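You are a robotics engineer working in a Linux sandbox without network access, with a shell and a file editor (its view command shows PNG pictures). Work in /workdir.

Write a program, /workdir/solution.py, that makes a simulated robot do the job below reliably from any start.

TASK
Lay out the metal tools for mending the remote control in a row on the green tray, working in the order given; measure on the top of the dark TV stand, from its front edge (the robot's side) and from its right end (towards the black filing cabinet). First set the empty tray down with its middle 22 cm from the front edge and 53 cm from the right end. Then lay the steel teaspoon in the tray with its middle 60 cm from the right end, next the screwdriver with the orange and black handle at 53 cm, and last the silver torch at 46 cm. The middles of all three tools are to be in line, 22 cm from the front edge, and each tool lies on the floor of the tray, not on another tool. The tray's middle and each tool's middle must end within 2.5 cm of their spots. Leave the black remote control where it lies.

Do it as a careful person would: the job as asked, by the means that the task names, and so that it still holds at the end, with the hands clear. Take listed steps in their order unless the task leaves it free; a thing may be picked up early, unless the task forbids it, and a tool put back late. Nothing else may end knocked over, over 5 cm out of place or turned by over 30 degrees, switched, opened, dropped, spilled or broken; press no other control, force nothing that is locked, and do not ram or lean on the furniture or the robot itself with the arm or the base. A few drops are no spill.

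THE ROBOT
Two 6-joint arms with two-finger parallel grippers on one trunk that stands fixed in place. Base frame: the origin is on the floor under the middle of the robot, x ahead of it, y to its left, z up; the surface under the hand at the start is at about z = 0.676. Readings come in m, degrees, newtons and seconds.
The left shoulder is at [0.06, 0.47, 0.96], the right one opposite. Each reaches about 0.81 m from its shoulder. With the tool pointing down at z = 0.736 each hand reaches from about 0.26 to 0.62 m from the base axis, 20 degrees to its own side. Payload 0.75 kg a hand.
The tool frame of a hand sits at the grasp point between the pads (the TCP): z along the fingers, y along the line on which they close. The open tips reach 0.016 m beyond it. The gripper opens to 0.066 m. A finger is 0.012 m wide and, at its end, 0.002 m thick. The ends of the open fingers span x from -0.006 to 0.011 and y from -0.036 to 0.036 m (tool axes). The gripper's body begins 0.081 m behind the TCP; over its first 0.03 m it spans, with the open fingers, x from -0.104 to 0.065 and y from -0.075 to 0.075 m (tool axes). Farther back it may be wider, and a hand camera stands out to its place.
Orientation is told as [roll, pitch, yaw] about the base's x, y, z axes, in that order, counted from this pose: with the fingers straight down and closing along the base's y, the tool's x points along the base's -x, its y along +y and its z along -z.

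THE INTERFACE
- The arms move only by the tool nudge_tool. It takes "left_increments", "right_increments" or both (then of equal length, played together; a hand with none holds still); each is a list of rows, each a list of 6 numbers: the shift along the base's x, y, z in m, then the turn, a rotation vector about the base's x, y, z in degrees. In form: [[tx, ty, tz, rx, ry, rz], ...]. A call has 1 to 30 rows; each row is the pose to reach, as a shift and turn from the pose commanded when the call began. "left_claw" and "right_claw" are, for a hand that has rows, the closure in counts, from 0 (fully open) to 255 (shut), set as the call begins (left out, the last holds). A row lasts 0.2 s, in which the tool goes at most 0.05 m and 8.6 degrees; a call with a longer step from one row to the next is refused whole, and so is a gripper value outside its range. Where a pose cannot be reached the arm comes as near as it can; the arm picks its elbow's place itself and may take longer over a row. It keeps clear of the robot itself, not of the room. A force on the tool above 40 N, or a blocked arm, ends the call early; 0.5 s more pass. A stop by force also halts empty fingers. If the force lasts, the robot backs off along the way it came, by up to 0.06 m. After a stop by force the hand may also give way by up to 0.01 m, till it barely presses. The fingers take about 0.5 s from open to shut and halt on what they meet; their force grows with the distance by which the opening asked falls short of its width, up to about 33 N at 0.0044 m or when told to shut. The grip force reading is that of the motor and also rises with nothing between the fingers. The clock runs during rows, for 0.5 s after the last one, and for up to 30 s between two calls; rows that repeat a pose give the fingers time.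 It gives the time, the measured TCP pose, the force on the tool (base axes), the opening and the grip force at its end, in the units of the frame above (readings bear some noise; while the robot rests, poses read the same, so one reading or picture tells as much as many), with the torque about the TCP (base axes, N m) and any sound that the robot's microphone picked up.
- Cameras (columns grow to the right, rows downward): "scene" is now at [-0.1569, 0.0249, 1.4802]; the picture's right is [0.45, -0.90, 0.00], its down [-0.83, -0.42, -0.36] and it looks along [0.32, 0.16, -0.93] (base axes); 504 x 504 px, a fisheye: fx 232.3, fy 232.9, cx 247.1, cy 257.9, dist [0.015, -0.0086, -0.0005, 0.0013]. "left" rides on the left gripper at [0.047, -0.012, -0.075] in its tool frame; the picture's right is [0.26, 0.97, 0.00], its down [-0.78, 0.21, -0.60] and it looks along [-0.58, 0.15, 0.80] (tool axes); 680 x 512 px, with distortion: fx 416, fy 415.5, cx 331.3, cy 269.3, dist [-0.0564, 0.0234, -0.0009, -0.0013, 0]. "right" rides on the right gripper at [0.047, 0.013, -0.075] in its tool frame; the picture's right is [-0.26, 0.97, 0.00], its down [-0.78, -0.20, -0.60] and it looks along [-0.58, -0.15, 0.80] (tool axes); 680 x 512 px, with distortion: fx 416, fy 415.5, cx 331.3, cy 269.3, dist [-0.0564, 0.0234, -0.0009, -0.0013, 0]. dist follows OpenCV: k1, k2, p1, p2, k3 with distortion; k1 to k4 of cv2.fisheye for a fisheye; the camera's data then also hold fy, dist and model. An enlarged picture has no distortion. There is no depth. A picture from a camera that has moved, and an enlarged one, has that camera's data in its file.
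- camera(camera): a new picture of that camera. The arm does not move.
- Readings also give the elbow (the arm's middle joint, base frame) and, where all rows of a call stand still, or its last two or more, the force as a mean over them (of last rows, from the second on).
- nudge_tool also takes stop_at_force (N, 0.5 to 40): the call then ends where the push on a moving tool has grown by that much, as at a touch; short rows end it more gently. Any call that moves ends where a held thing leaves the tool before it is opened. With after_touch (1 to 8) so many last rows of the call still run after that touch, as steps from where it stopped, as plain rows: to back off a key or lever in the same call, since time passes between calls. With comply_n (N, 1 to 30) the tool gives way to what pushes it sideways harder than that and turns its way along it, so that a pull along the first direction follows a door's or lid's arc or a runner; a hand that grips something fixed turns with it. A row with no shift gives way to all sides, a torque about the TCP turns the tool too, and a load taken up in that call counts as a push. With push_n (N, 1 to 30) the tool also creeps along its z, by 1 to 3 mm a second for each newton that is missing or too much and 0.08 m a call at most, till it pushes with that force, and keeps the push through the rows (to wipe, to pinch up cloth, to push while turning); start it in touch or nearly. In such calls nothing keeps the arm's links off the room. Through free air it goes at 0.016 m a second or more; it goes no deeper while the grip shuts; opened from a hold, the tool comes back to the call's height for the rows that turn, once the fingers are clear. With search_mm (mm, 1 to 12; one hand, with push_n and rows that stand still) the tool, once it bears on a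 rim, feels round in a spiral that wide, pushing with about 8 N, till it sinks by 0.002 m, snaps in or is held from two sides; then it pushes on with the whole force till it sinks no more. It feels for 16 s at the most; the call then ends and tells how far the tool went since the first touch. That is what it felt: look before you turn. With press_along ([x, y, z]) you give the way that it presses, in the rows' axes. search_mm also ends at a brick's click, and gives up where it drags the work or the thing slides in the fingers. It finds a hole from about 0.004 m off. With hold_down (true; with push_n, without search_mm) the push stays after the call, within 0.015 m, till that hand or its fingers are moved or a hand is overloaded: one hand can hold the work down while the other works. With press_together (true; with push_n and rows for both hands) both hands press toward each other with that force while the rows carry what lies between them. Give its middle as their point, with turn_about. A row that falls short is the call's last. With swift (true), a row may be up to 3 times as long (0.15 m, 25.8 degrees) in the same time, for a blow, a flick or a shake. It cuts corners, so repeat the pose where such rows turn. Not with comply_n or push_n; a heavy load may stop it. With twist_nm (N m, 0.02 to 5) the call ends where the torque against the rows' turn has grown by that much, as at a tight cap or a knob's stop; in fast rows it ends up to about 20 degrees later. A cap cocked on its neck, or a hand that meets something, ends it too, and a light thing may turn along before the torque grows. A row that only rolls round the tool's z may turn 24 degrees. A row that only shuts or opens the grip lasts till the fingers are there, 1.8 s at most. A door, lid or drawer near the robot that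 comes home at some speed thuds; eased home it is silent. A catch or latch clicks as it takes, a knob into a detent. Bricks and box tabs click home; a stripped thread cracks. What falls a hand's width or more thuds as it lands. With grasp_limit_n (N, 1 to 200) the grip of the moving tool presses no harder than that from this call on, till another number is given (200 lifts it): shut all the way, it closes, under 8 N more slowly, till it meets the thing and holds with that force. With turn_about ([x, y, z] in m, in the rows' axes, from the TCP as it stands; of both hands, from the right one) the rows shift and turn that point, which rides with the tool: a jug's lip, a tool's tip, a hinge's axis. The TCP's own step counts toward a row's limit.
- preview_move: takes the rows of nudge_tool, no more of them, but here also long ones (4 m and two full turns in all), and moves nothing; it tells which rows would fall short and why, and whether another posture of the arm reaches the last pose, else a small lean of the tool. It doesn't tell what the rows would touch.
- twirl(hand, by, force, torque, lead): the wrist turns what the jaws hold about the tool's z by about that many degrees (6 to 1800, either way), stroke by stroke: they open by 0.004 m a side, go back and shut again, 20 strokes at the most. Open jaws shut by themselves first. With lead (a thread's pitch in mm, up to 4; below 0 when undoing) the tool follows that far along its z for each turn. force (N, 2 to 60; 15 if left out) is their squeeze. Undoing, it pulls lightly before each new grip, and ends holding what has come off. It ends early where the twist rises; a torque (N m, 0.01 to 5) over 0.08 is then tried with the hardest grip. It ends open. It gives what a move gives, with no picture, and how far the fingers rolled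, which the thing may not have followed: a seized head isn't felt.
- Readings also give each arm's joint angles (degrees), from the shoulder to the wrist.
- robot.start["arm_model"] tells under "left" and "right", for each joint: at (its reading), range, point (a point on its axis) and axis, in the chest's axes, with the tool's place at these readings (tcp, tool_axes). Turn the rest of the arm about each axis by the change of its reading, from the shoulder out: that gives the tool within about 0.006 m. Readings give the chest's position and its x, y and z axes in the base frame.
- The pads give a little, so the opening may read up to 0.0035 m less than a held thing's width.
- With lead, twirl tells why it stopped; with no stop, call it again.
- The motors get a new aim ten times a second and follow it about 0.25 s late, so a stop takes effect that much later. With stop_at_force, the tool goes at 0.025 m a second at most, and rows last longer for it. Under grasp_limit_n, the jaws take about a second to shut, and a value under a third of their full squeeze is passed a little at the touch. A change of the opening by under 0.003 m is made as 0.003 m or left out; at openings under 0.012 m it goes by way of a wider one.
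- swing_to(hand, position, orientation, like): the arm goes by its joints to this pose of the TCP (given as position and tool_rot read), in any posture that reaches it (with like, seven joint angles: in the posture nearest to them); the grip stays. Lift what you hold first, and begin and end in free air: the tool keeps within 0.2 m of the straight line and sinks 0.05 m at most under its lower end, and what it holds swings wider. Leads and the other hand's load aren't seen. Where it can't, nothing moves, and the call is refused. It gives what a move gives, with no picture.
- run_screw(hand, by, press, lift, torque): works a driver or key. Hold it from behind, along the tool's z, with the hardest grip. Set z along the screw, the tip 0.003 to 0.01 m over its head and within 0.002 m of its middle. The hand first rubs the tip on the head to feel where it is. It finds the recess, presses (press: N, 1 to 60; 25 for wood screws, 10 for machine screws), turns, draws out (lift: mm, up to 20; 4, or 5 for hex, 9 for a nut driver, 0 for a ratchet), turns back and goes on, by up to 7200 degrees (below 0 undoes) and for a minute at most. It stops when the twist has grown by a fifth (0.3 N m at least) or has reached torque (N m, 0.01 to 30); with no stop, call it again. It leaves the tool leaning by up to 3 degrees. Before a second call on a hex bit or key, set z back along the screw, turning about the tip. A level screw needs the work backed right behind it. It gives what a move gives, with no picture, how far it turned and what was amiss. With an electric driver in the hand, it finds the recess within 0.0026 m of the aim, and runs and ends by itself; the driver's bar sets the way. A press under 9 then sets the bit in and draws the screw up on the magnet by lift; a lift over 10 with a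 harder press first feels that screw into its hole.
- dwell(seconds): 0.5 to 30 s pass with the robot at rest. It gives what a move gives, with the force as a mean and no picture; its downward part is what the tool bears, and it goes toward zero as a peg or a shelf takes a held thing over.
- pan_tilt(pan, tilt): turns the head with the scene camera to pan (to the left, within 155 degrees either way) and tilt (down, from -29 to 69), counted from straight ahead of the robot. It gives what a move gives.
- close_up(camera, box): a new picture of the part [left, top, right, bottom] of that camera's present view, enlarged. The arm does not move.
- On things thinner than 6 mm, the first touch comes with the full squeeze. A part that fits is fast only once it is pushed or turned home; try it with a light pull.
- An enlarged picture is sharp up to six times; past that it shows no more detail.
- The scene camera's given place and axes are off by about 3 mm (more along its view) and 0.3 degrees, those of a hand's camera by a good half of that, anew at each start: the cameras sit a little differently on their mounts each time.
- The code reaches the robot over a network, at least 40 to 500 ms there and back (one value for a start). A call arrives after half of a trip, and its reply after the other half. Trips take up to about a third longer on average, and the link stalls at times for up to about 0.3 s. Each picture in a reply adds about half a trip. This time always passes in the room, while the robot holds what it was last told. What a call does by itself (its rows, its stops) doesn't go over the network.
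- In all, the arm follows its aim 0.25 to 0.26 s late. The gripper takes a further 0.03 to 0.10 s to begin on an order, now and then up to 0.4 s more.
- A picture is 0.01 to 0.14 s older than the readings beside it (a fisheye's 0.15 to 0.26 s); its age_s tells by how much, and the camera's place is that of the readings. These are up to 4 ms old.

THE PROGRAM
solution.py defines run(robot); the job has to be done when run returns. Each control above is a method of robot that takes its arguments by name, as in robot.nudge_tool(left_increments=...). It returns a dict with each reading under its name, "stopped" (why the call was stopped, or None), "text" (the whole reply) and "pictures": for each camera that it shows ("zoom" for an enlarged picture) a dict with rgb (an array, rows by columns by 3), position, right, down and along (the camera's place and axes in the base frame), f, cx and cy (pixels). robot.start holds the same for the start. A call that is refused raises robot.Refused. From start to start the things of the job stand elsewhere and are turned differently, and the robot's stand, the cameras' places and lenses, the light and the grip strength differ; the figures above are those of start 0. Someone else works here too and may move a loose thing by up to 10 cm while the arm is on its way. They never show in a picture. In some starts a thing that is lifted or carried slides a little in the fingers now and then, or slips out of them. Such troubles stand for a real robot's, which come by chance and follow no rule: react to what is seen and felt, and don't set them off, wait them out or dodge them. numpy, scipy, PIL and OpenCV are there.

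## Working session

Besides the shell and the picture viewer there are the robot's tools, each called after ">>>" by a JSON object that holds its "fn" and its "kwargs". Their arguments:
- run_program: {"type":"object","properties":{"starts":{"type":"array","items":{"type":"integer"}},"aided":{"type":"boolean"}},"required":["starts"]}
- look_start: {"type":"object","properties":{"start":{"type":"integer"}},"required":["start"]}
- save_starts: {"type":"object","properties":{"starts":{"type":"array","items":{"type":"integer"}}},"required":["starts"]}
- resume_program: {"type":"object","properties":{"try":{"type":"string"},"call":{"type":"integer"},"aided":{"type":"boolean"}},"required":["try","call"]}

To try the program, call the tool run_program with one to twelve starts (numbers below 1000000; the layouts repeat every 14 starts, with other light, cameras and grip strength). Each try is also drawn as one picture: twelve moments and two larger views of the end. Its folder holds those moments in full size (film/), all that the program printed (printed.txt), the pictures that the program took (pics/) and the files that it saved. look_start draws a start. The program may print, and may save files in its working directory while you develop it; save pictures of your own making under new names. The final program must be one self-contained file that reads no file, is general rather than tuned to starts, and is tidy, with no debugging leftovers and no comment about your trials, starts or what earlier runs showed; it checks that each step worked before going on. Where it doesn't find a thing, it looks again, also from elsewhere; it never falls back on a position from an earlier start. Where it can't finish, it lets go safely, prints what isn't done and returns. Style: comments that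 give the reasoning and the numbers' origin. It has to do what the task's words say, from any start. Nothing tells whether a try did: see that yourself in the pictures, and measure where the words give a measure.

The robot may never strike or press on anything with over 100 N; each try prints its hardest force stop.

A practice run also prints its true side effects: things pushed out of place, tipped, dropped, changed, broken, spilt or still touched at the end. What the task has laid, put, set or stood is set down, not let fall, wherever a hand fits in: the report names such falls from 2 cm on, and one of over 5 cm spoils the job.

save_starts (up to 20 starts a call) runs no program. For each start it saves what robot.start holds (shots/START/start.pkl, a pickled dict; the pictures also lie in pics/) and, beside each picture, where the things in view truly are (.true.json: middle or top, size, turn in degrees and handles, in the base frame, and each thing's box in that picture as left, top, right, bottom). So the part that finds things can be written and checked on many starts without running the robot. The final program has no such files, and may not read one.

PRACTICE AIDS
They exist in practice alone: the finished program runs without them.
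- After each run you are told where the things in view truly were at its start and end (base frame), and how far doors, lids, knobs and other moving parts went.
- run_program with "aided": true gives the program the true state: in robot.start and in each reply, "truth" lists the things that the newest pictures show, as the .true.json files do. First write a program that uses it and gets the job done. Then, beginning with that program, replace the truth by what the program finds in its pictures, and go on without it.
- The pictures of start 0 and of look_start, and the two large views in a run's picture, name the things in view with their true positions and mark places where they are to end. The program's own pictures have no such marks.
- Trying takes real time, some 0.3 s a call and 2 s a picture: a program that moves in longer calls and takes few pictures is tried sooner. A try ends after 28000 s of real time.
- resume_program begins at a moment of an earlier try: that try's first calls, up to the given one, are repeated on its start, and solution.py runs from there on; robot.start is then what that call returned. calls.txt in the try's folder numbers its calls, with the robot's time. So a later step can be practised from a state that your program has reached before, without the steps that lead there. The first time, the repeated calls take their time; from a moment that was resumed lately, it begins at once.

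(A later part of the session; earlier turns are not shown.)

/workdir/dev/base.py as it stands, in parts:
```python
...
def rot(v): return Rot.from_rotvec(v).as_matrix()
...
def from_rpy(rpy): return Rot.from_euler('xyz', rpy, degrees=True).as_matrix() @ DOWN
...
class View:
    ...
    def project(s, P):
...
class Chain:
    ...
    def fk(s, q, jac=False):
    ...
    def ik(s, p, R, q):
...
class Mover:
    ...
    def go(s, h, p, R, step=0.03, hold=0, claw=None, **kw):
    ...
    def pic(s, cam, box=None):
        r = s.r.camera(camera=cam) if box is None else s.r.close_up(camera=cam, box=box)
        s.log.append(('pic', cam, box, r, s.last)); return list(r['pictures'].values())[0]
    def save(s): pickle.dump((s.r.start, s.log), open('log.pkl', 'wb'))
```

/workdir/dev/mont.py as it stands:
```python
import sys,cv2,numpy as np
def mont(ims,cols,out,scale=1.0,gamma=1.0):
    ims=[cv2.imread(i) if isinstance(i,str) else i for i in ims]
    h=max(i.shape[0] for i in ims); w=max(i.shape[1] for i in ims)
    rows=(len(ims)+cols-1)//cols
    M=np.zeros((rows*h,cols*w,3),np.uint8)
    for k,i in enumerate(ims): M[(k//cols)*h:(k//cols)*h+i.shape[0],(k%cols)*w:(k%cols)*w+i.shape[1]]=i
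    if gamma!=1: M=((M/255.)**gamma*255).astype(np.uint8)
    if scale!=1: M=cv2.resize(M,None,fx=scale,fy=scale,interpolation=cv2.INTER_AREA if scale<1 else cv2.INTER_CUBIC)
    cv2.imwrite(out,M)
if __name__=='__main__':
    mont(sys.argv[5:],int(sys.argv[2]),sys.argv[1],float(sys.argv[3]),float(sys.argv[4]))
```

View /workdir/tmp/a.png

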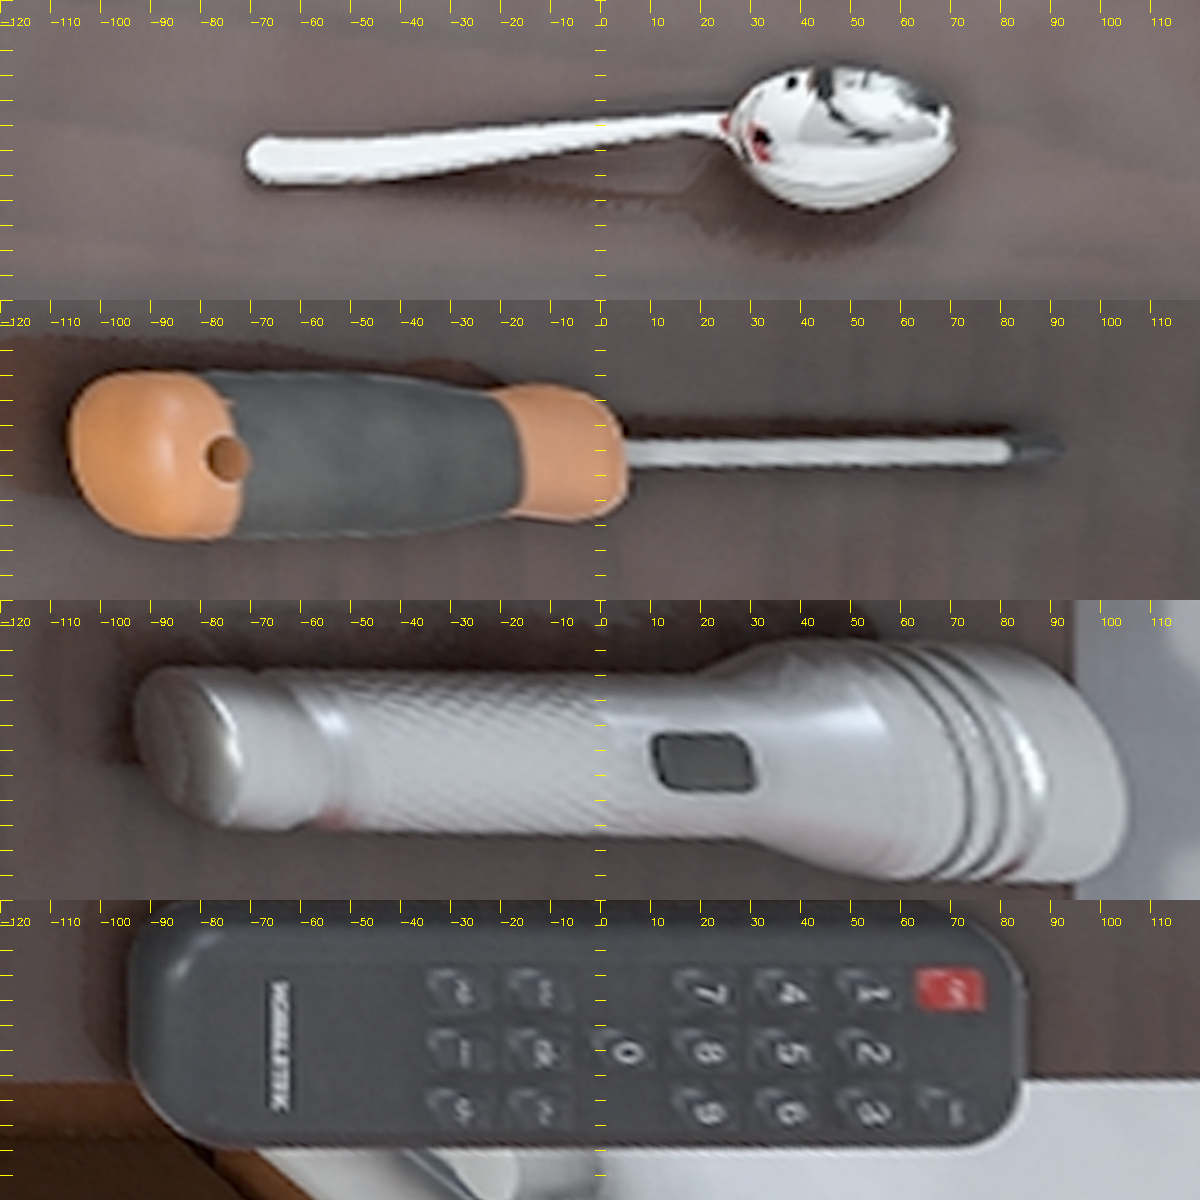

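```bash
cd /workdir/dev; cat > fit0.py <<'EOF'
from base import *
from scipy.spatial import cKDTree
TOP=0.676
def tube(st):
    a=np.linspace(0,2*np.pi,24,endpoint=False); st=np.array(st,float)/1000
    return np.stack([np.stack([s+0*a,w*np.cos(a),z+h*np.sin(a)],-1) for s,z,w,h in st])
def rod(prof,z0,slope): return tube([(s,z0+slope*s,r,r) for s,r in prof])
def trayrings():
    r=0.008; pts=[]
    for k,(sx,sy) in enumerate([(1,1),(-1,1),(-1,-1),(1,-1)]):
        for a in np.linspace(0,np.pi/2,5)+k*np.pi/2: pts.append([sx*(0.125-r)+r*np.cos(a),sy*(0.165-r)+r*np.sin(a)])
    pts=np.array(pts); pts=np.concatenate([np.linspace(a,b,30 if np.linalg.norm(a-b)>.02 else 1,endpoint=False) for a,b in zip(pts,np.roll(pts,-1,0))])
    return np.stack([np.c_[pts,np.full(len(pts),z)] for z in (0,0.04)])
SH={'teaspoon':tube([(-70,1.5,2,1),(-67,1.5,4.5,1),(-50,3.5,4.5,1),(-25,7.5,3.5,1),(0,11,2.6,1),(20,12.5,2.2,1),(25,11,3,1),(30,9.5,9.5,1),(37,8,13,1),(45,7.5,14.5,1),(55,7.5,12.5,1),(64,8,8,1),(70,9,2,1)]),
 'cross screwdriver':rod([(-102,5),(-99,11),(-94,15),(-86,16.3),(-55,16),(-35,14),(-21,12),(-12,13),(-5,12.5),(-1,8),(0,3),(90,3),(102,1)],13,-0.035),
 'torch':rod([(-83,12),(-81,14.8),(-64,14.8),(-62,14),(20,14.2),(30,17),(42,20.5),(52,21.7),(81,21.7),(83,20)],18.2,0.045),
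 'tent peg tray':trayrings()}
def place(rings,x,y,yaw,z=TOP):
    return rings@rot([0,0,yaw]).T+[x,y,z]
def outline(W,eye,n=80):
    z0=W[...,2].min(); k=(eye[2]-z0)/(eye[2]-W[...,2]); S=eye[:2]+(W[...,:2]-eye[:2])*k[...,None]
    lo=S.reshape(-1,2).min(0)-0.004; res=(S.reshape(-1,2).max(0)-lo+0.004).max()/1000
    U=(S-lo)/res; m=np.zeros(U.reshape(-1,2).max(0).astype(int)[::-1]+10,np.uint8)
    for a,b in zip(U[:-1],U[1:]): cv2.fillConvexPoly(m,cv2.convexHull(np.round(np.vstack([a,b])*16).astype(np.int32)),255,shift=4)
    c=max(cv2.findContours(m,cv2.RETR_EXTERNAL,cv2.CHAIN_APPROX_NONE)[0],key=len)[:,0].astype(float)
    i=np.linspace(0,len(c),n,endpoint=False).astype(int); t=c[(i+8)%len(c)]-c[i-8]; t/=np.linalg.norm(t,axis=1)[:,None]+1e-9
    f=np.linspace(0,1,8)[:,None,None,None]
    Ud=(U[:-1]*f+U[1:]*(1-f)).reshape(-1,2); zd=(W[:-1]*f+W[1:]*(1-f)).reshape(-1,3)[:,2]
    z=zd[cKDTree(Ud).query(c[i])[1]]
    Q=c[i]*res+lo; P=np.c_[eye[:2]+(Q-eye[:2])*((eye[2]-z)/(eye[2]-z0))[:,None],z]
    return P,np.c_[t,0*z]
def world(truth,eye):
    Ps=[];Ts=[];Ks=[]
    for t in truth:
        n=t['name']
        if n in SH:
            P,T=outline(place(SH[n],*t['centre'][:2],np.radians(t['yaw'])),eye,160 if 'tray' in n else 80)
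        elif n=='tv stand top':
            x,y,_=t['top']; a=np.arange(0,1.1,0.01); b=np.arange(0,0.45,0.01)
            P=np.vstack([np.c_[0*a+x+.225,y-.509+a,0*a+TOP],np.c_[0*a+x-.225,y-.509+a,0*a+TOP],np.c_[x-.225+b,0*b+y-.509,0*b+TOP]])
            T=np.vstack([np.tile([0,1,0],(2*len(a),1)),np.tile([1,0,0],(len(b),1))])
        else: continue
        Ps.append(P);Ts.append(T);Ks+= [n]*len(P)
    return np.vstack(Ps),np.vstack(Ts),np.array(Ks)
import copy
def moved(v,e):
    w=copy.copy(v); w.R=rot(e[3:])@v.R; w.p=v.p+e[:3]; return w
def sample(img,uv):
    return cv2.remap(img,uv[...,0].astype(np.float32),uv[...,1].astype(np.float32),cv2.INTER_LINEAR,borderMode=cv2.BORDER_REPLICATE)
def visible(v,P):
    c=(P-v.p)@v.R; ok=(c[:,2]>0.02)&(np.hypot(c[:,0],c[:,1])<1.3*c[:,2]); uv=v.project(P); h,w=v.rgb.shape[:2]
    return ok&(uv[:,0]>3)&(uv[:,0]<w-4)&(uv[:,1]>3)&(uv[:,1]<h-4)
def normals(v,P,T):
    uv=v.project(P); t=v.project(P+1e-4*T)-uv; t/=np.linalg.norm(t,axis=1)[:,None]+1e-12
    return uv,np.c_[t[:,1],-t[:,0]]
def refine(v,P,T,e,sig,sched=(20,12,8,5,4,3),img=None):
    if img is None: img=cv2.GaussianBlur(v.rgb.astype(np.float32),(0,0),1.0)
    for L in sched:
        w=moved(v,e); ok=visible(w,P); p,t=P[ok],T[ok]
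        if ok.sum()<10: return e,0
        uv,n=normals(w,p,t); d=np.arange(-L-1,L+1.1,0.5); tg=np.c_[-n[:,1],n[:,0]]
        S=sum(sample(img,uv[:,None]+d[None,:,None]*n[:,None]+k*tg[:,None]) for k in (-3,-1.5,0,1.5,3))/5
        g=np.linalg.norm(S[:,4:]-S[:,:-4],axis=-1); d=d[2:-2]
        sc=g*np.exp(-0.5*(d/L*1.2)**2); i=sc.argmax(1); r=d[i]; gm=g[np.arange(len(i)),i]; wt=gm**2/(gm**2+15**2)
        tgt=uv+r[:,None]*n
        for _ in range(4):
            w=moved(v,e); u0=w.project(p); res=((tgt-u0)*n).sum(1)
            J=np.stack([((moved(v,e+1e-5*k).project(p)-u0)*n).sum(1)/1e-5 for k in np.eye(6)],1)
            W=wt/(1+(res/max(1.2,L/4))**2)**2/2.0**2
            e=e+np.linalg.solve(J.T@(J*W[:,None])+np.diag(1/sig**2),J.T@(W*res)-e/sig**2)
    return e,(wt/(1+(res/1.5)**2)).sum()
def draw(v,P,im=None,col=(0,255,255)):
    if im is None: im=((v.rgb[...,::-1]/255.)**0.8*255).astype(np.uint8).copy()
    for u in v.project(P[visible(v,P)]): cv2.circle(im,(int(u[0]*8),int(u[1]*8)),10,col,-1,cv2.LINE_AA,3)
    return im
def solve(v,truth,n=60):
    P,T,K=world(truth,v.p); sig=np.r_[[0.015]*3,[0.08]*3]; rng=np.random.default_rng(0)
    img=cv2.GaussianBlur(v.rgb.astype(np.float32),(0,0),1.0)
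    R=[refine(v,P,T,np.r_[rng.normal(0,0.004,3),rng.normal(0,0.045,3)],sig,img=img) for _ in range(n)]
    e,s=max(R,key=lambda r:r[1]); P,T,K=world(truth,moved(v,e).p); e,s=refine(v,P,T,e,sig,(6,4,3),img)
    return e,s,P
EOF
cat > t3.py <<'EOF'
from fit0 import *
from mont import mont
st,log=pickle.load(open('../runs/004_start9/log.pkl','rb'))
ims=[]
for l in log:
    if l[0]!='pic' or l[1]=='scene': continue
    v=View(list(l[3]['pictures'].values())[0]); h=l[1]
    e,s,P=solve(v,st['truth']); w=moved(v,e)
    tcp=np.array(l[4][h+'_position']); true=w.p+rot(e[3:])@(tcp-v.p)
    print(h,tcp,l[4][h+'_tool_rot'],'dcam',np.round(e[:3]*1000,1),'dtcp',np.round((true-tcp)*1000,1),'rot',np.round(np.degrees(e[3:]),2),round(s), l[4][h+'_joint angles'])
    ims.append(draw(w,P,draw(v,P,col=(0,0,255))))
mont(ims,4,'../tmp/a.png',0.72)
EOF
time python3 t3.py
```

```text
right [ 0.3633 -0.2631  0.8908] [0.7, -0.9, 89.7] dcam [ 6.6 -4.1  8. ] dtcp [ 1.  -2.2  8.6] rot [ 1.49  4.41 -0.19] 269 [33.7, 10.0, 0.0, 111.1, 1.3, 59.1, -56.8]
right [ 0.3633 -0.2626  0.81  ] [0.8, -1.0, 89.7] dcam [ 7.  -6.6  6.7] dtcp [ 2.2 -5.4  6.9] rot [ 1.08  4.39 -1.09] 150 [33.7, 19.5, 0.0, 115.7, 1.7, 44.9, -57.3]
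right [ 0.3631 -0.2625  0.7502] [0.8, -1.0, 89.7] dcam [ 6.1 -9.9  5.4] dtcp [ 2.4 -8.9  5.5] rot [ 0.98  3.93 -1.61] 103 [33.7, 28.5, 0.0, 116.5, 2.2, 35.3, -57.8]
right [ 0.4819 -0.1958  0.8916] [0.2, -0.6, 0.1] dcam [ 9.9 -7.3  4.4] dtcp [ 3.6 -4.2  0.3] rot [1.99 4.74 0.66] 118 [33.1, 33.2, 0.0, 73.7, -0.1, 72.6, 32.9]
right [ 0.4842 -0.1946  0.8166] [0.4, -0.9, 0.1] dcam [ 4.4 -7.8  1.6] dtcp [-0.5 -5.7 -1.6] rot [ 1.66  3.6  -0.17] 97 [33.1, 39.3, 0.0, 78.1, -0.2, 61.6, 33.0]
right [ 0.4841 -0.1948  0.7563] [0.2, -0.5, 0.1] dcam [  5.6 -10.1   1.3] dtcp [ 1.  -7.9 -1.8] rot [ 1.98  3.38 -0.58] 85 [33.0, 45.9, 0.0, 78.7, -0.1, 54.9, 33.0]
right [ 0.5601 -0.3465  0.8853] [-0.1, 0.8, 0.1] dcam [-9.2 -2.   5.2] dtcp [-11.4   2.1   3.3] rot [2.98 1.66 0.11] 97 [13.8, 37.1, 0.0, 68.1, 0.1, 75.7, 13.6]
right [ 0.5629 -0.3462  0.8187] [0.2, -0.5, 0.1] dcam [-5.4 -4.7  6.3] dtcp [-8.4 -0.9  4. ] rot [ 3.11  2.17 -0.47] 88 [13.8, 41.6, 0.0, 73.2, 0.1, 64.6, 13.6]
right [ 0.5627 -0.3462  0.7591] [0.2, -0.5, 0.1] dcam [-10.4  -6.   20.8] dtcp [-15.7  -2.7  17.2] rot [ 3.01  3.86 -0.86] 62 [13.8, 47.6, 0.0, 74.6, 0.1, 57.3, 13.6]
left [0.4329 0.1742 0.9507] [-0.7, -0.2, 0.0] dcam [4.9 2.  3.3] dtcp [2.4 2.8 2. ] rot [0.1  1.79 0.88] 100 [38.2, 24.7, 0.0, 76.3, 0.4, 78.4, 38.1]
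left [0.3092 0.1748 0.8928] [-2.5, 0.9, -89.6] dcam [ 9.2 10.   6.1] dtcp [6.9 9.8 6. ] rot [-0.23  2.21  0.75] 214 [49.1, 14.2, 0.0, 104.5, 1.5, 63.6, -41.2]
left [0.3103 0.173  0.7859] [-1.1, -0.5, -89.8] dcam [ 6.  12.3  7.8] dtcp [ 4.3 12.8  7.3] rot [0.25 1.83 0.88] 86 [49.3, 25.8, 0.0, 111.0, 1.6, 43.7, -41.8]
left [0.428  0.3381 0.8401] [-0.3, 1.4, -0.5] dcam [3.4 3.5 0.4] dtcp [ 1.4  3.8 -0.6] rot [-0.34  1.3   0.99] 70 [19.3, 19.6, 0.0, 107.9, 1.0, 53.7, 18.2]
left [0.434  0.3369 0.7756] [-0.9, -0.7, 0.2] dcam [2.2 3.9 1.1] dtcp [0.5 4.4 0.1] rot [-0.24  1.13  1.07] 65 [19.3, 27.8, 0.0, 110.1, 1.0, 41.2, 18.7]
left [0.434  0.1754 0.9506] [-0.3, 19.5, 0.5] dcam [6.3 2.  2.7] dtcp [3.5 2.4 2.2] rot [0.11 1.76 0.74] 133 [33.6, 37.6, 0.0, 56.7, 11.3, 101.7, 34.8]
real	0m23.278s
user	0m21.738s
sys	0m0.400s
```

View /workdir/tmp/a.png

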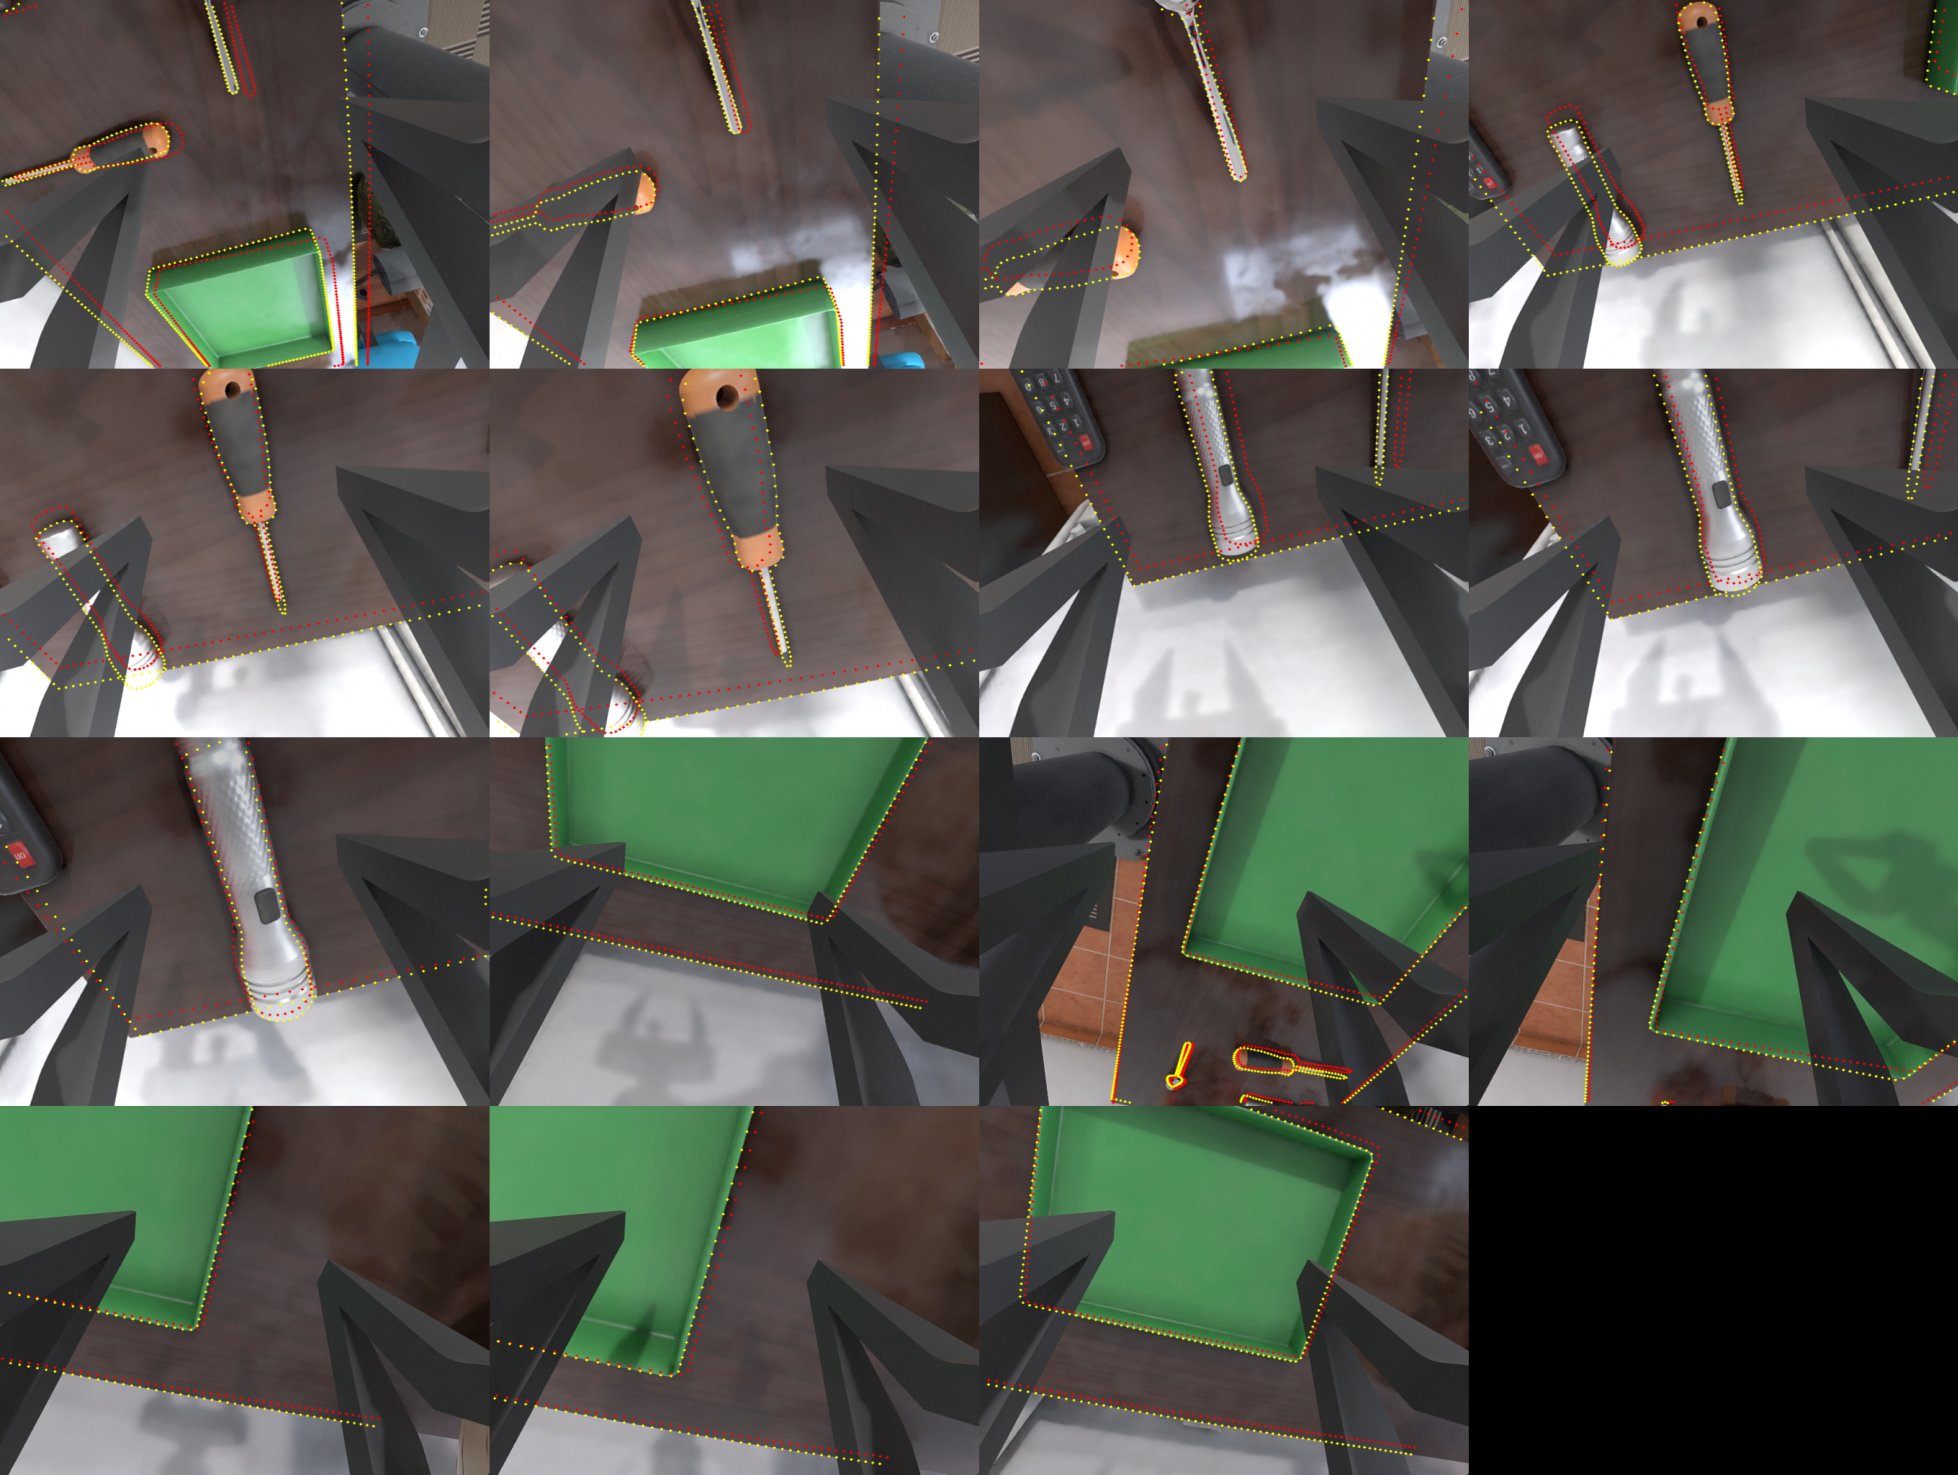

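```bash
cd /workdir/dev; cat > e2.py <<'EOF'
def run(robot):
    m = Mover(robot)
    T = {t['name']: t for t in robot.start['truth']}
    robot.pan_tilt(pan=0, tilt=50)
    rng = np.random.default_rng(int(abs(robot.start['left_position'][0])*1e4))
    ch = {h: Chain(robot.start['arm_model'][h], np.array(robot.start['chest position'])) for h in ('left','right')}
    park = {'left':[0.35,0.35,1.05],'right':[0.35,-0.35,1.05]}
    for h in park: m.go(h, park[h], from_rpy([0,0,0]))
    m.pic('scene', [140,190,270,320]); m.pic('scene', [240,190,370,320])
    import builtins
    for h in ('right','left'):
        n = 0
        while n < 14:
            if h == 'right':
                c = np.array(T[['teaspoon','cross screwdriver','torch'][n%3]]['centre']) + [rng.uniform(-.08,.02), rng.uniform(-.04,.12), 0]
            else:
                c = np.array(T['tent peg tray']['centre']) + [rng.uniform(-.12,.05), rng.uniform(-.2,.1), 0]
            c[2] = rng.uniform(0.79,0.93); c[0] = max(c[0], 0.31)
            R = from_rpy([0,0,rng.choice([0,0,90,-90,45,-45])]); R = rot(np.radians([rng.uniform(-12,12), rng.uniform(-22,8), 0])) @ R
            q = ch[h].ik(c, R, ch[h].at.copy())
            if q is None or np.any(q < ch[h].range[:,0]+.1) or np.any(q > ch[h].range[:,1]-.1) or q[2] < .4: continue
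            n += 1
            m.go(h, c, R, hold=1); m.pic(h)
            for k in range(3):
                c = c + rng.normal(0, 0.008, 3); m.go(h, c, R, hold=int(rng.integers(0,3)))
            if n % 3 == 0: m.pic(h)
        m.go(h, park[h], from_rpy([0,0,0]))
    m.save()
EOF
cat base.py e2.py | sed 's/^        print(h, .cmd.*/        if r["stopped"]: print(r["text"])/' > ../solution.py
```

```text
(no output)
```

>>> {"fn": "run_program", "kwargs": {"starts": [1,6,7,12], "aided": true}}

```text
start 1: the program ran to its end; ended at 218 s after 155 calls; force stops 0; side effects: none; picture: runs/005_start1/film.png
truly, at the start (base frame, m): tent peg tray middle [0.438, 0.2, 0.696], turned 0.0 degrees; tv stand top top [0.473, -0.021, 0.676], turned -90.0 degrees; teaspoon middle [0.31, -0.227, 0.683], turned -90.0 degrees; cross screwdriver middle [0.582, -0.271, 0.691], turned 0.0 degrees; torch middle [0.449, -0.358, 0.698], turned 0.0 degrees; remote control middle [0.47, -0.51, 0.685], turned -90.0 degrees
truly, at the end (base frame, m): tent peg tray middle [0.438, 0.2, 0.696], turned 0.0 degrees; tv stand top top [0.473, -0.021, 0.676], turned -90.0 degrees; teaspoon middle [0.31, -0.227, 0.683], turned -90.0 degrees; cross screwdriver middle [0.582, -0.271, 0.691], turned 0.0 degrees; torch middle [0.449, -0.358, 0.698], turned 0.0 degrees; exercise ball middle [0.47, 0.687, 0.894], turned -90.0 degrees; remote control middle [0.47, -0.51, 0.685], turned -90.0 degrees

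start 6: the program ran to its end; ended at 198 s after 155 calls; force stops 1, the hardest at 40 N; side effects: none; picture: runs/005_start6/film.png
truly, at the start (base frame, m): tent peg tray middle [0.486, 0.299, 0.696], turned 0.0 degrees; tv stand top top [0.523, 0.029, 0.676], turned -90.0 degrees; teaspoon middle [0.398, -0.197, 0.683], turned -90.0 degrees; cross screwdriver middle [0.666, -0.148, 0.691], turned 0.0 degrees; torch middle [0.576, -0.242, 0.698], turned 0.0 degrees; remote control middle [0.52, -0.365, 0.685], turned -90.0 degrees
truly, at the end (base frame, m): tent peg tray middle [0.486, 0.299, 0.696], turned 0.0 degrees; tv stand top top [0.523, 0.029, 0.676], turned -90.0 degrees; teaspoon middle [0.398, -0.197, 0.683], turned -90.0 degrees; cross screwdriver middle [0.666, -0.148, 0.691], turned 0.0 degrees; torch middle [0.576, -0.242, 0.698], turned 0.0 degrees; rolled t-shirt middle [0.515, -0.867, 0.996], turned -90.0 degrees; exercise ball middle [0.52, 0.737, 0.894], turned -90.0 degrees
t: 50.5
left_position: [0.3522, 0.3488, 1.0532]
left_tool_rot: [-0.2, 0.3, 0.3]
left_force: [4.5, -2.2, 3.6]
left_torque: [0.24, 0.28, 0.02]
left_opening: 0.0659
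left_grip_force: 0.0
left_joint angles: [22.3, -8.0, 0.0, 100.4, 0.3, 87.9, 22.6]
left_elbow: [0.076, 0.463, 1.2651]
right_position: [0.744, -0.3024, 0.8296]
right_tool_rot: [22.8, 21.7, -113.4]
right_force: [19.7, 3.9, 0.0]
right_torque: [-0.15, 0.37, 0.0]
right_opening: 0.0659
right_grip_force: 0.1
right_joint angles: [13.1, 69.1, 0.0, 22.9, 3.0, 57.0, 129.9]
right_elbow: [0.3539, -0.4019, 1.0111]
right hand out of reach, approached as far as the arm can: row 5 (row 5: joint 2 at its end (1 is at the shoulder); short by 0.02 m and 7.0 degrees)
right joints allow a turn about the tool's z of: [40.0, -300.0]
chest position: [0.0001, -0.0002, 0.96]
chest axes: [[1.0, 0.0, 0.0], [0.0, 1.0, 0.0], [0.0, 0.0, 1.0]]
head pan, tilt: [0.0, 50.1]
stops so far: 1, the hardest at 40 N
stopped in row 6 (right hand): the force on the tool passed its limit at 40 N (the readings are from after the stop); the commanded pose is now the measured one

start 7: the program ran to its end; ended at 173 s after 155 calls; force stops 0; side effects: none; picture: runs/005_start7/film.png
truly, at the start (base frame, m): tent peg tray middle [0.386, 0.149, 0.696], turned 0.0 degrees; tv stand top top [0.423, 0.029, 0.676], turned -90.0 degrees; teaspoon middle [0.297, -0.138, 0.683], turned -90.0 degrees; cross screwdriver middle [0.498, -0.15, 0.691], turned 0.0 degrees; torch middle [0.469, -0.253, 0.698], turned 0.0 degrees; remote control middle [0.42, -0.334, 0.685], turned -90.0 degrees
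truly, at the end (base frame, m): tent peg tray middle [0.386, 0.149, 0.696], turned 0.0 degrees; tv stand top top [0.423, 0.029, 0.676], turned -90.0 degrees; teaspoon middle [0.297, -0.138, 0.683], turned -90.0 degrees; cross screwdriver middle [0.498, -0.15, 0.691], turned 0.0 degrees; torch middle [0.469, -0.253, 0.698], turned 0.0 degrees; remote control middle [0.42, -0.334, 0.685], turned -90.0 degrees; exercise ball middle [0.42, 0.737, 0.894], turned -90.0 degrees

start 12: the program ran to its end; ended at 246 s after 155 calls; force stops 1, the hardest at 40 N; side effects: none; picture: runs/005_start12/film.png
truly, at the start (base frame, m): tent peg tray middle [0.546, 0.215, 0.696], turned 0.0 degrees; tv stand top top [0.523, -0.021, 0.676], turned -90.0 degrees; teaspoon middle [0.331, -0.195, 0.683], turned -90.0 degrees; cross screwdriver middle [0.575, -0.253, 0.691], turned 0.0 degrees; torch middle [0.568, -0.304, 0.698], turned 0.0 degrees; remote control middle [0.52, -0.395, 0.685], turned -90.0 degrees
truly, at the end (base frame, m): tent peg tray middle [0.546, 0.215, 0.696], turned 0.0 degrees; tv stand top top [0.523, -0.021, 0.676], turned -90.0 degrees; teaspoon middle [0.331, -0.195, 0.683], turned -90.0 degrees; cross screwdriver middle [0.575, -0.253, 0.691], turned 0.0 degrees; torch middle [0.568, -0.304, 0.698], turned 0.0 degrees; exercise ball middle [0.52, 0.687, 0.894], turned -90.0 degrees; remote control middle [0.52, -0.395, 0.685], turned -90.0 degrees
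t: 235.8
left_position: [0.5381, 0.1789, 0.7737]
left_tool_rot: [-10.7, -9.4, 160.2]
left_force: [19.5, -13.5, -0.8]
left_torque: [0.3, 0.26, 0.01]
left_opening: 0.066
left_grip_force: 0.0
left_joint angles: [34.2, 69.8, 0.0, 27.9, -8.1, 93.9, -166.2]
left_elbow: [0.31, 0.2999, 1.008]
right_position: [0.3343, -0.3551, 1.0611]
right_tool_rot: [0.3, 0.0, 0.1]
right_force: [1.3, 0.0, -0.1]
right_torque: [0.0, -0.03, -0.01]
right_opening: 0.066
right_grip_force: 0.0
right_joint angles: [22.5, -11.8, 0.0, 102.8, 0.3, 88.9, 22.4]
right_elbow: [0.0569, -0.4711, 1.2657]
left joints allow a turn about the tool's z of: [0.0, -340.0]
chest position: [0.0002, -0.0001, 0.9599]
chest axes: [[1.0, 0.0, 0.0], [0.0, 1.0, 0.0], [0.0, 0.0, 1.0]]
head pan, tilt: [-0.1, 49.9]
stops so far: 1, the hardest at 40 N
stopped in row 2 (left hand): the force on the tool passed its limit at 40 N (the readings are from after the stop); the commanded pose is now the measured one
```

```bash
cd /workdir/dev; cat > t4.py <<'EOF'
from base import *
np.set_printoptions(linewidth=200,suppress=True,precision=2)
import sys
st,log=pickle.load(open(f'../runs/005_start{sys.argv[1]}/log.pkl','rb'))
ch={h:Chain(st['arm_model'][h],np.array(st['chest position'])) for h in ('left','right')}
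prev={}; tp=0
for l in log[:60]:
    if l[0]!='go': continue
    _,h,p,R,r=l; c=ch[h]; q=np.radians(r[h+'_joint angles'])[c.keep]
    qc=c.ik(p,R,q); pf,Rf=c.fk(q)
    if h in prev: print(h[0],'dt %.1f'%(r['t']-tp),'dcmd',np.degrees(qc-prev[h][0]).round(1),'lag',np.degrees(q-qc),'dp',(np.array(r[h+'_position'])-p)*1000,'fk',((pf-r[h+'_position'])*1000).round(1))
    prev[h]=(qc,q); tp=r['t']
EOF
python3 t4.py 1
```

```text
r dt 3.4 dcmd [26.  23.2 -4.5  0.6 -9.2 25.8] lag [-0.17 -0.31  0.51 -0.38 -0.19  0.04] dp [ 1.1  -2.95  0.2 ] fk [-0.6 -0.1 -0.5]
r dt 1.5 dcmd [-2.8  0.7  1.5 -0.5 -2.2 -2.7] lag [ 0.24 -0.4  -0.59 -0.    0.08  0.32] dp [0.86 3.56 4.99] fk [ 0.3 -0.1  0.2]
r dt 1.4 dcmd [ 0.6  1.1 -1.8  0.1  0.7  0.6] lag [-0.1  -0.5   0.48 -0.11 -0.28  0.01] dp [-0.03 -1.22  1.59] fk [-0.1 -0.4 -0.4]
r dt 1.0 dcmd [-0.6  0.3 -1.9 -0.1  1.6 -0.6] lag [ 0.24 -0.61  0.57 -0.   -0.36  0.21] dp [-1.52 -0.19  1.52] fk [-0.7  0.3 -0. ]
r dt 2.5 dcmd [-20.3   9.5 -15.8   3.5 -18.2 -21.7] lag [ 0.24 -0.26  0.73 -0.15  0.1   0.28] dp [-3.88  0.21 -1.65] fk [-0.2 -0.2 -0.4]
r dt 1.8 dcmd [ 1.3 -0.3  1.8 -0.3 -1.6  1.3] lag [-0.11  0.06 -0.2   0.07  0.17 -0.01] dp [ 0.97 -0.13  0.68] fk [-0.3 -0.4 -0.2]
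r dt 1.0 dcmd [-0.9  1.1  1.5  0.4 -2.6 -1.2] lag [ 0.26 -0.56 -0.12 -0.1   0.36  0.26] dp [-0.44  1.63  5.64] fk [-0.6  0.2 -0.2]
r dt 1.4 dcmd [-0.9  0.9 -2.1  0.2  1.3 -1. ] lag [ 0.08 -0.44  0.97 -0.03 -0.41  0.11] dp [-2.88 -0.78 -0.69] fk [-0.2  0.  -0.6]
r dt 3.6 dcmd [ -7.2 -21.5  32.9  -4.    1.  -95.4] lag [-0.22  1.61 -0.92  1.41  1.4  -0.88] dp [-1.55  2.61 -5.68] fk [-0.2 -0.2 -0.3]
r dt 1.9 dcmd [-0.5 -2.   3.5  0.  -1.5 -0.5] lag [-0.23  1.52 -1.09  1.39  1.66 -0.98] dp [-0.95  2.57 -4.28] fk [-0.5 -0.2 -0.1]
r dt 1.3 dcmd [ 1.2  1.4  0.2 -0.1 -1.5  1.3] lag [-0.57  0.16 -0.96  1.46  1.59 -1.37] dp [0.43 0.72 3.57] fk [-0.3  0.1 -0.4]
r dt 1.4 dcmd [ 0.7  1.  -1.5 -0.   0.5  0.7] lag [-0.55 -0.02 -0.46  1.4   1.47 -1.17] dp [-2.27 -0.26  2.07] fk [-0.   0.2  0. ]
r dt 2.6 dcmd [28.9  2.3 -3.3 -6.8  7.6 32.2] lag [-0.84 -0.22  0.01  1.17  0.47 -1.24] dp [ 0.1  -2.34  1.19] fk [-0.3 -0.1 -0.1]
r dt 1.9 dcmd [-0.5 -2.6 -1.1  0.2  3.6 -1. ] lag [-0.34  1.46 -0.01  1.    0.59 -0.98] dp [-2.78 -2.17 -8.6 ] fk [-0.4  0.3 -0.2]
r dt 1.2 dcmd [ 1.5 -1.4 -1.4  0.2  2.9  1.1] lag [-0.72  1.33 -0.14  0.85  0.81 -1.25] dp [-0.82 -3.34 -7.54] fk [-0.1 -0.1  0.2]
r dt 1.2 dcmd [-0.2  1.   1.3 -0.1 -2.3  0.1] lag [-0.49  0.28 -1.1   1.08  1.32 -1.21] dp [0.52 1.37 3.12] fk [ 0.  -0.2  0. ]
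r dt 3.2 dcmd [-18.9  46.  -74.2   4.   11.   23.5] lag [-0.16 -0.06  0.68  0.88 -0.23 -0.68] dp [-1.81  0.98 -2.69] fk [-0.1 -0.5 -0.7]
r dt 1.7 dcmd [ 0.8 -4.   9.3 -0.3 -5.3  1.1] lag [-0.24  2.4  -0.13  0.83  0.08 -0.67] dp [ -2.1   -1.68 -24.55] fk [-0.5  0.4 -0.2]
r dt 1.2 dcmd [-0.5  1.9 -3.8  0.1  1.9 -0.6] lag [ 0.07  0.53  0.88  0.68 -0.34 -0.23] dp [ -3.7    1.32 -10.26] fk [-0.2  0.  -0.5]
r dt 1.4 dcmd [ 0.8  4.4 -8.2 -0.1  3.8  0.6] lag [-0.24 -0.59  1.56  0.83 -0.74 -0.47] dp [-1.74 -0.82 -3.15] fk [-0.1 -0.1  0.6]
r dt 2.6 dcmd [ -4.8 -32.2  53.5  -5.3   0.7  42.2] lag [ 0.22  1.83 -0.59  0.21 -0.36 -0.35] dp [  2.06   3.45 -10.99] fk [-0.5 -0.  -0.3]
r dt 1.7 dcmd [ 0.9 -0.8  1.9  0.1 -0.9  1. ] lag [-0.18  1.76 -0.46  0.19 -0.05 -0.25] dp [  1.11   0.41 -10.59] fk [ 0.  -0.6 -0.3]
r dt 1.2 dcmd [ 0.4  0.4 -1.1  0.1  0.8  0.3] lag [-0.2   1.29  0.46  0.2  -0.54 -0.34] dp [ -1.3   -1.76 -11.85] fk [0.  0.3 0.1]
r dt 1.4 dcmd [ 1.1  1.4 -2.1  0.2  0.8  0.9] lag [-0.17 -0.11  0.52  0.21 -0.35 -0.37] dp [-0.71 -1.03 -1.69] fk [-0.4 -0.2 -0.1]
r dt 4.1 dcmd [ 20.   -2.4  25.6   5.4 -28.5 -70.4] lag [-0.76 -0.1  -0.56  1.24  0.88 -1.36] dp [2.   0.09 2.87] fk [-0.2 -0.4 -0.1]
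r dt 1.4 dcmd [-2.2 -1.7  0.1 -0.1  1.5 -2.1] lag [-0.3   1.38 -0.44  1.37  0.25 -1.24] dp [-2.2   0.25 -7.52] fk [0.  0.2 0.3]
r dt 1.5 dcmd [ 0.3 -0.6  0.2  0.   0.4  0.2] lag [-0.68  1.45 -0.56  1.33  0.49 -1.48] dp [-0.16 -0.89 -7.03] fk [-0.3 -0.5 -0.1]
r dt 1.4 dcmd [ 1.2 -0.1 -0.2  0.1  0.4  1.1] lag [-0.91  1.17 -0.21  1.21  0.58 -1.73] dp [-0.32 -3.37 -6.62] fk [-0.2 -0.8  0. ]
r dt 5.0 dcmd [-26.7  36.4 -67.9   4.1  26.1 106.5] lag [ 0.38 -0.49  1.29 -0.6  -0.5  -0.01] dp [-2.51  0.35 -1.32] fk [-0.8  0.3 -0.4]
r dt 1.6 dcmd [ 1.  -3.2  4.8 -0.  -1.7  1. ] lag [ 0.05  2.38 -0.21 -0.69  0.06  0.11] dp [ -3.23  -3.09 -22.51] fk [-0.3 -0.3 -0.1]
r dt 1.4 dcmd [-0.2  1.5 -2.9 -0.   1.4 -0.1] lag [ 0.22  0.83  0.7  -0.68 -0.41  0.24] dp [ -3.28  -1.04 -12.07] fk [ 0.1 -0.3  0. ]
r dt 1.0 dcmd [ 0.4  2.9 -4.4 -0.   1.5  0.4] lag [ 0.04 -0.19  0.79 -0.66 -0.37  0.01] dp [-0.53 -1.93 -2.31] fk [-0.3 -0.4  0.1]
r dt 3.0 dcmd [  3.3 -59.8  87.4 -21.5 -34.3 -28.7] lag [-0.28  0.85 -0.7   0.56  0.33 -0.39] dp [ 2.31  0.14 -1.6 ] fk [-0.4  0.2 -0.3]
r dt 1.9 dcmd [-1.3 -4.8  0.   1.6  4.2 -3.4] lag [-0.    0.66 -0.61  0.47 -0.05 -0.74] dp [ 2.42  2.45 -0.46] fk [-0.  -0.  -0.3]
r dt 1.0 dcmd [-1.5  2.4 -0.6 -0.2 -2.2 -0.9] lag [ 0.03 -1.27 -0.02  0.7   0.5  -0.77] dp [-1.41  0.87  6.04] fk [-0.   0.2  0.3]
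r dt 1.2 dcmd [-0.7  0.7 -1.6  0.4  0.6 -1.1] lag [ 0.   -1.    0.48  0.55 -0.04 -0.79] dp [-2.12  0.15  2.97] fk [-0.5  0.3 -0.2]
r dt 4.5 dcmd [ 29.8  15.9  -4.3   2.6 -16.  121.1] lag [ 0.36 -0.28 -0.11 -1.03  2.01  1.12] dp [-1.8  -4.02  1.67] fk [-0.2 -0.4 -0.3]
r dt 1.8 dcmd [-0.8  0.3  1.7 -0.5 -2.1  0. ] lag [ 0.64 -0.24 -0.93 -1.09  1.86  1.22] dp [0.62 1.78 5.13] fk [-0.2 -0.1 -0.2]
r dt 1.2 dcmd [-0.4  1.4 -1.6  0.3  0.1 -0.7] lag [ 0.69 -0.15 -0.2  -1.38  1.74  1.52] dp [-2.36 -2.32  1.15] fk [-0.2  0.3  0.1]
r dt 1.0 dcmd [-1.5 -1.5  1.8  0.5 -0.6 -1.7] lag [ 0.74  1.34 -1.24 -1.45  2.15  1.67] dp [-0.55 -0.01 -4.37] fk [-0.1  0.1  0.1]
r dt 6.2 dcmd [ -24.2   14.7  -30.3   19.4   15.2 -219. ] lag [-0.32  0.22 -0.36  1.51  1.41 -1.08] dp [-2.42  0.23 -0.15] fk [-0.6 -0.2 -0.7]
r dt 1.5 dcmd [ 0.9  0.  -0.3 -0.3  0.2  1.1] lag [-0.68  0.17 -0.43  1.63  1.48 -1.53] dp [-1.08 -2.43 -0.06] fk [-0.5  0.1 -0. ]
```

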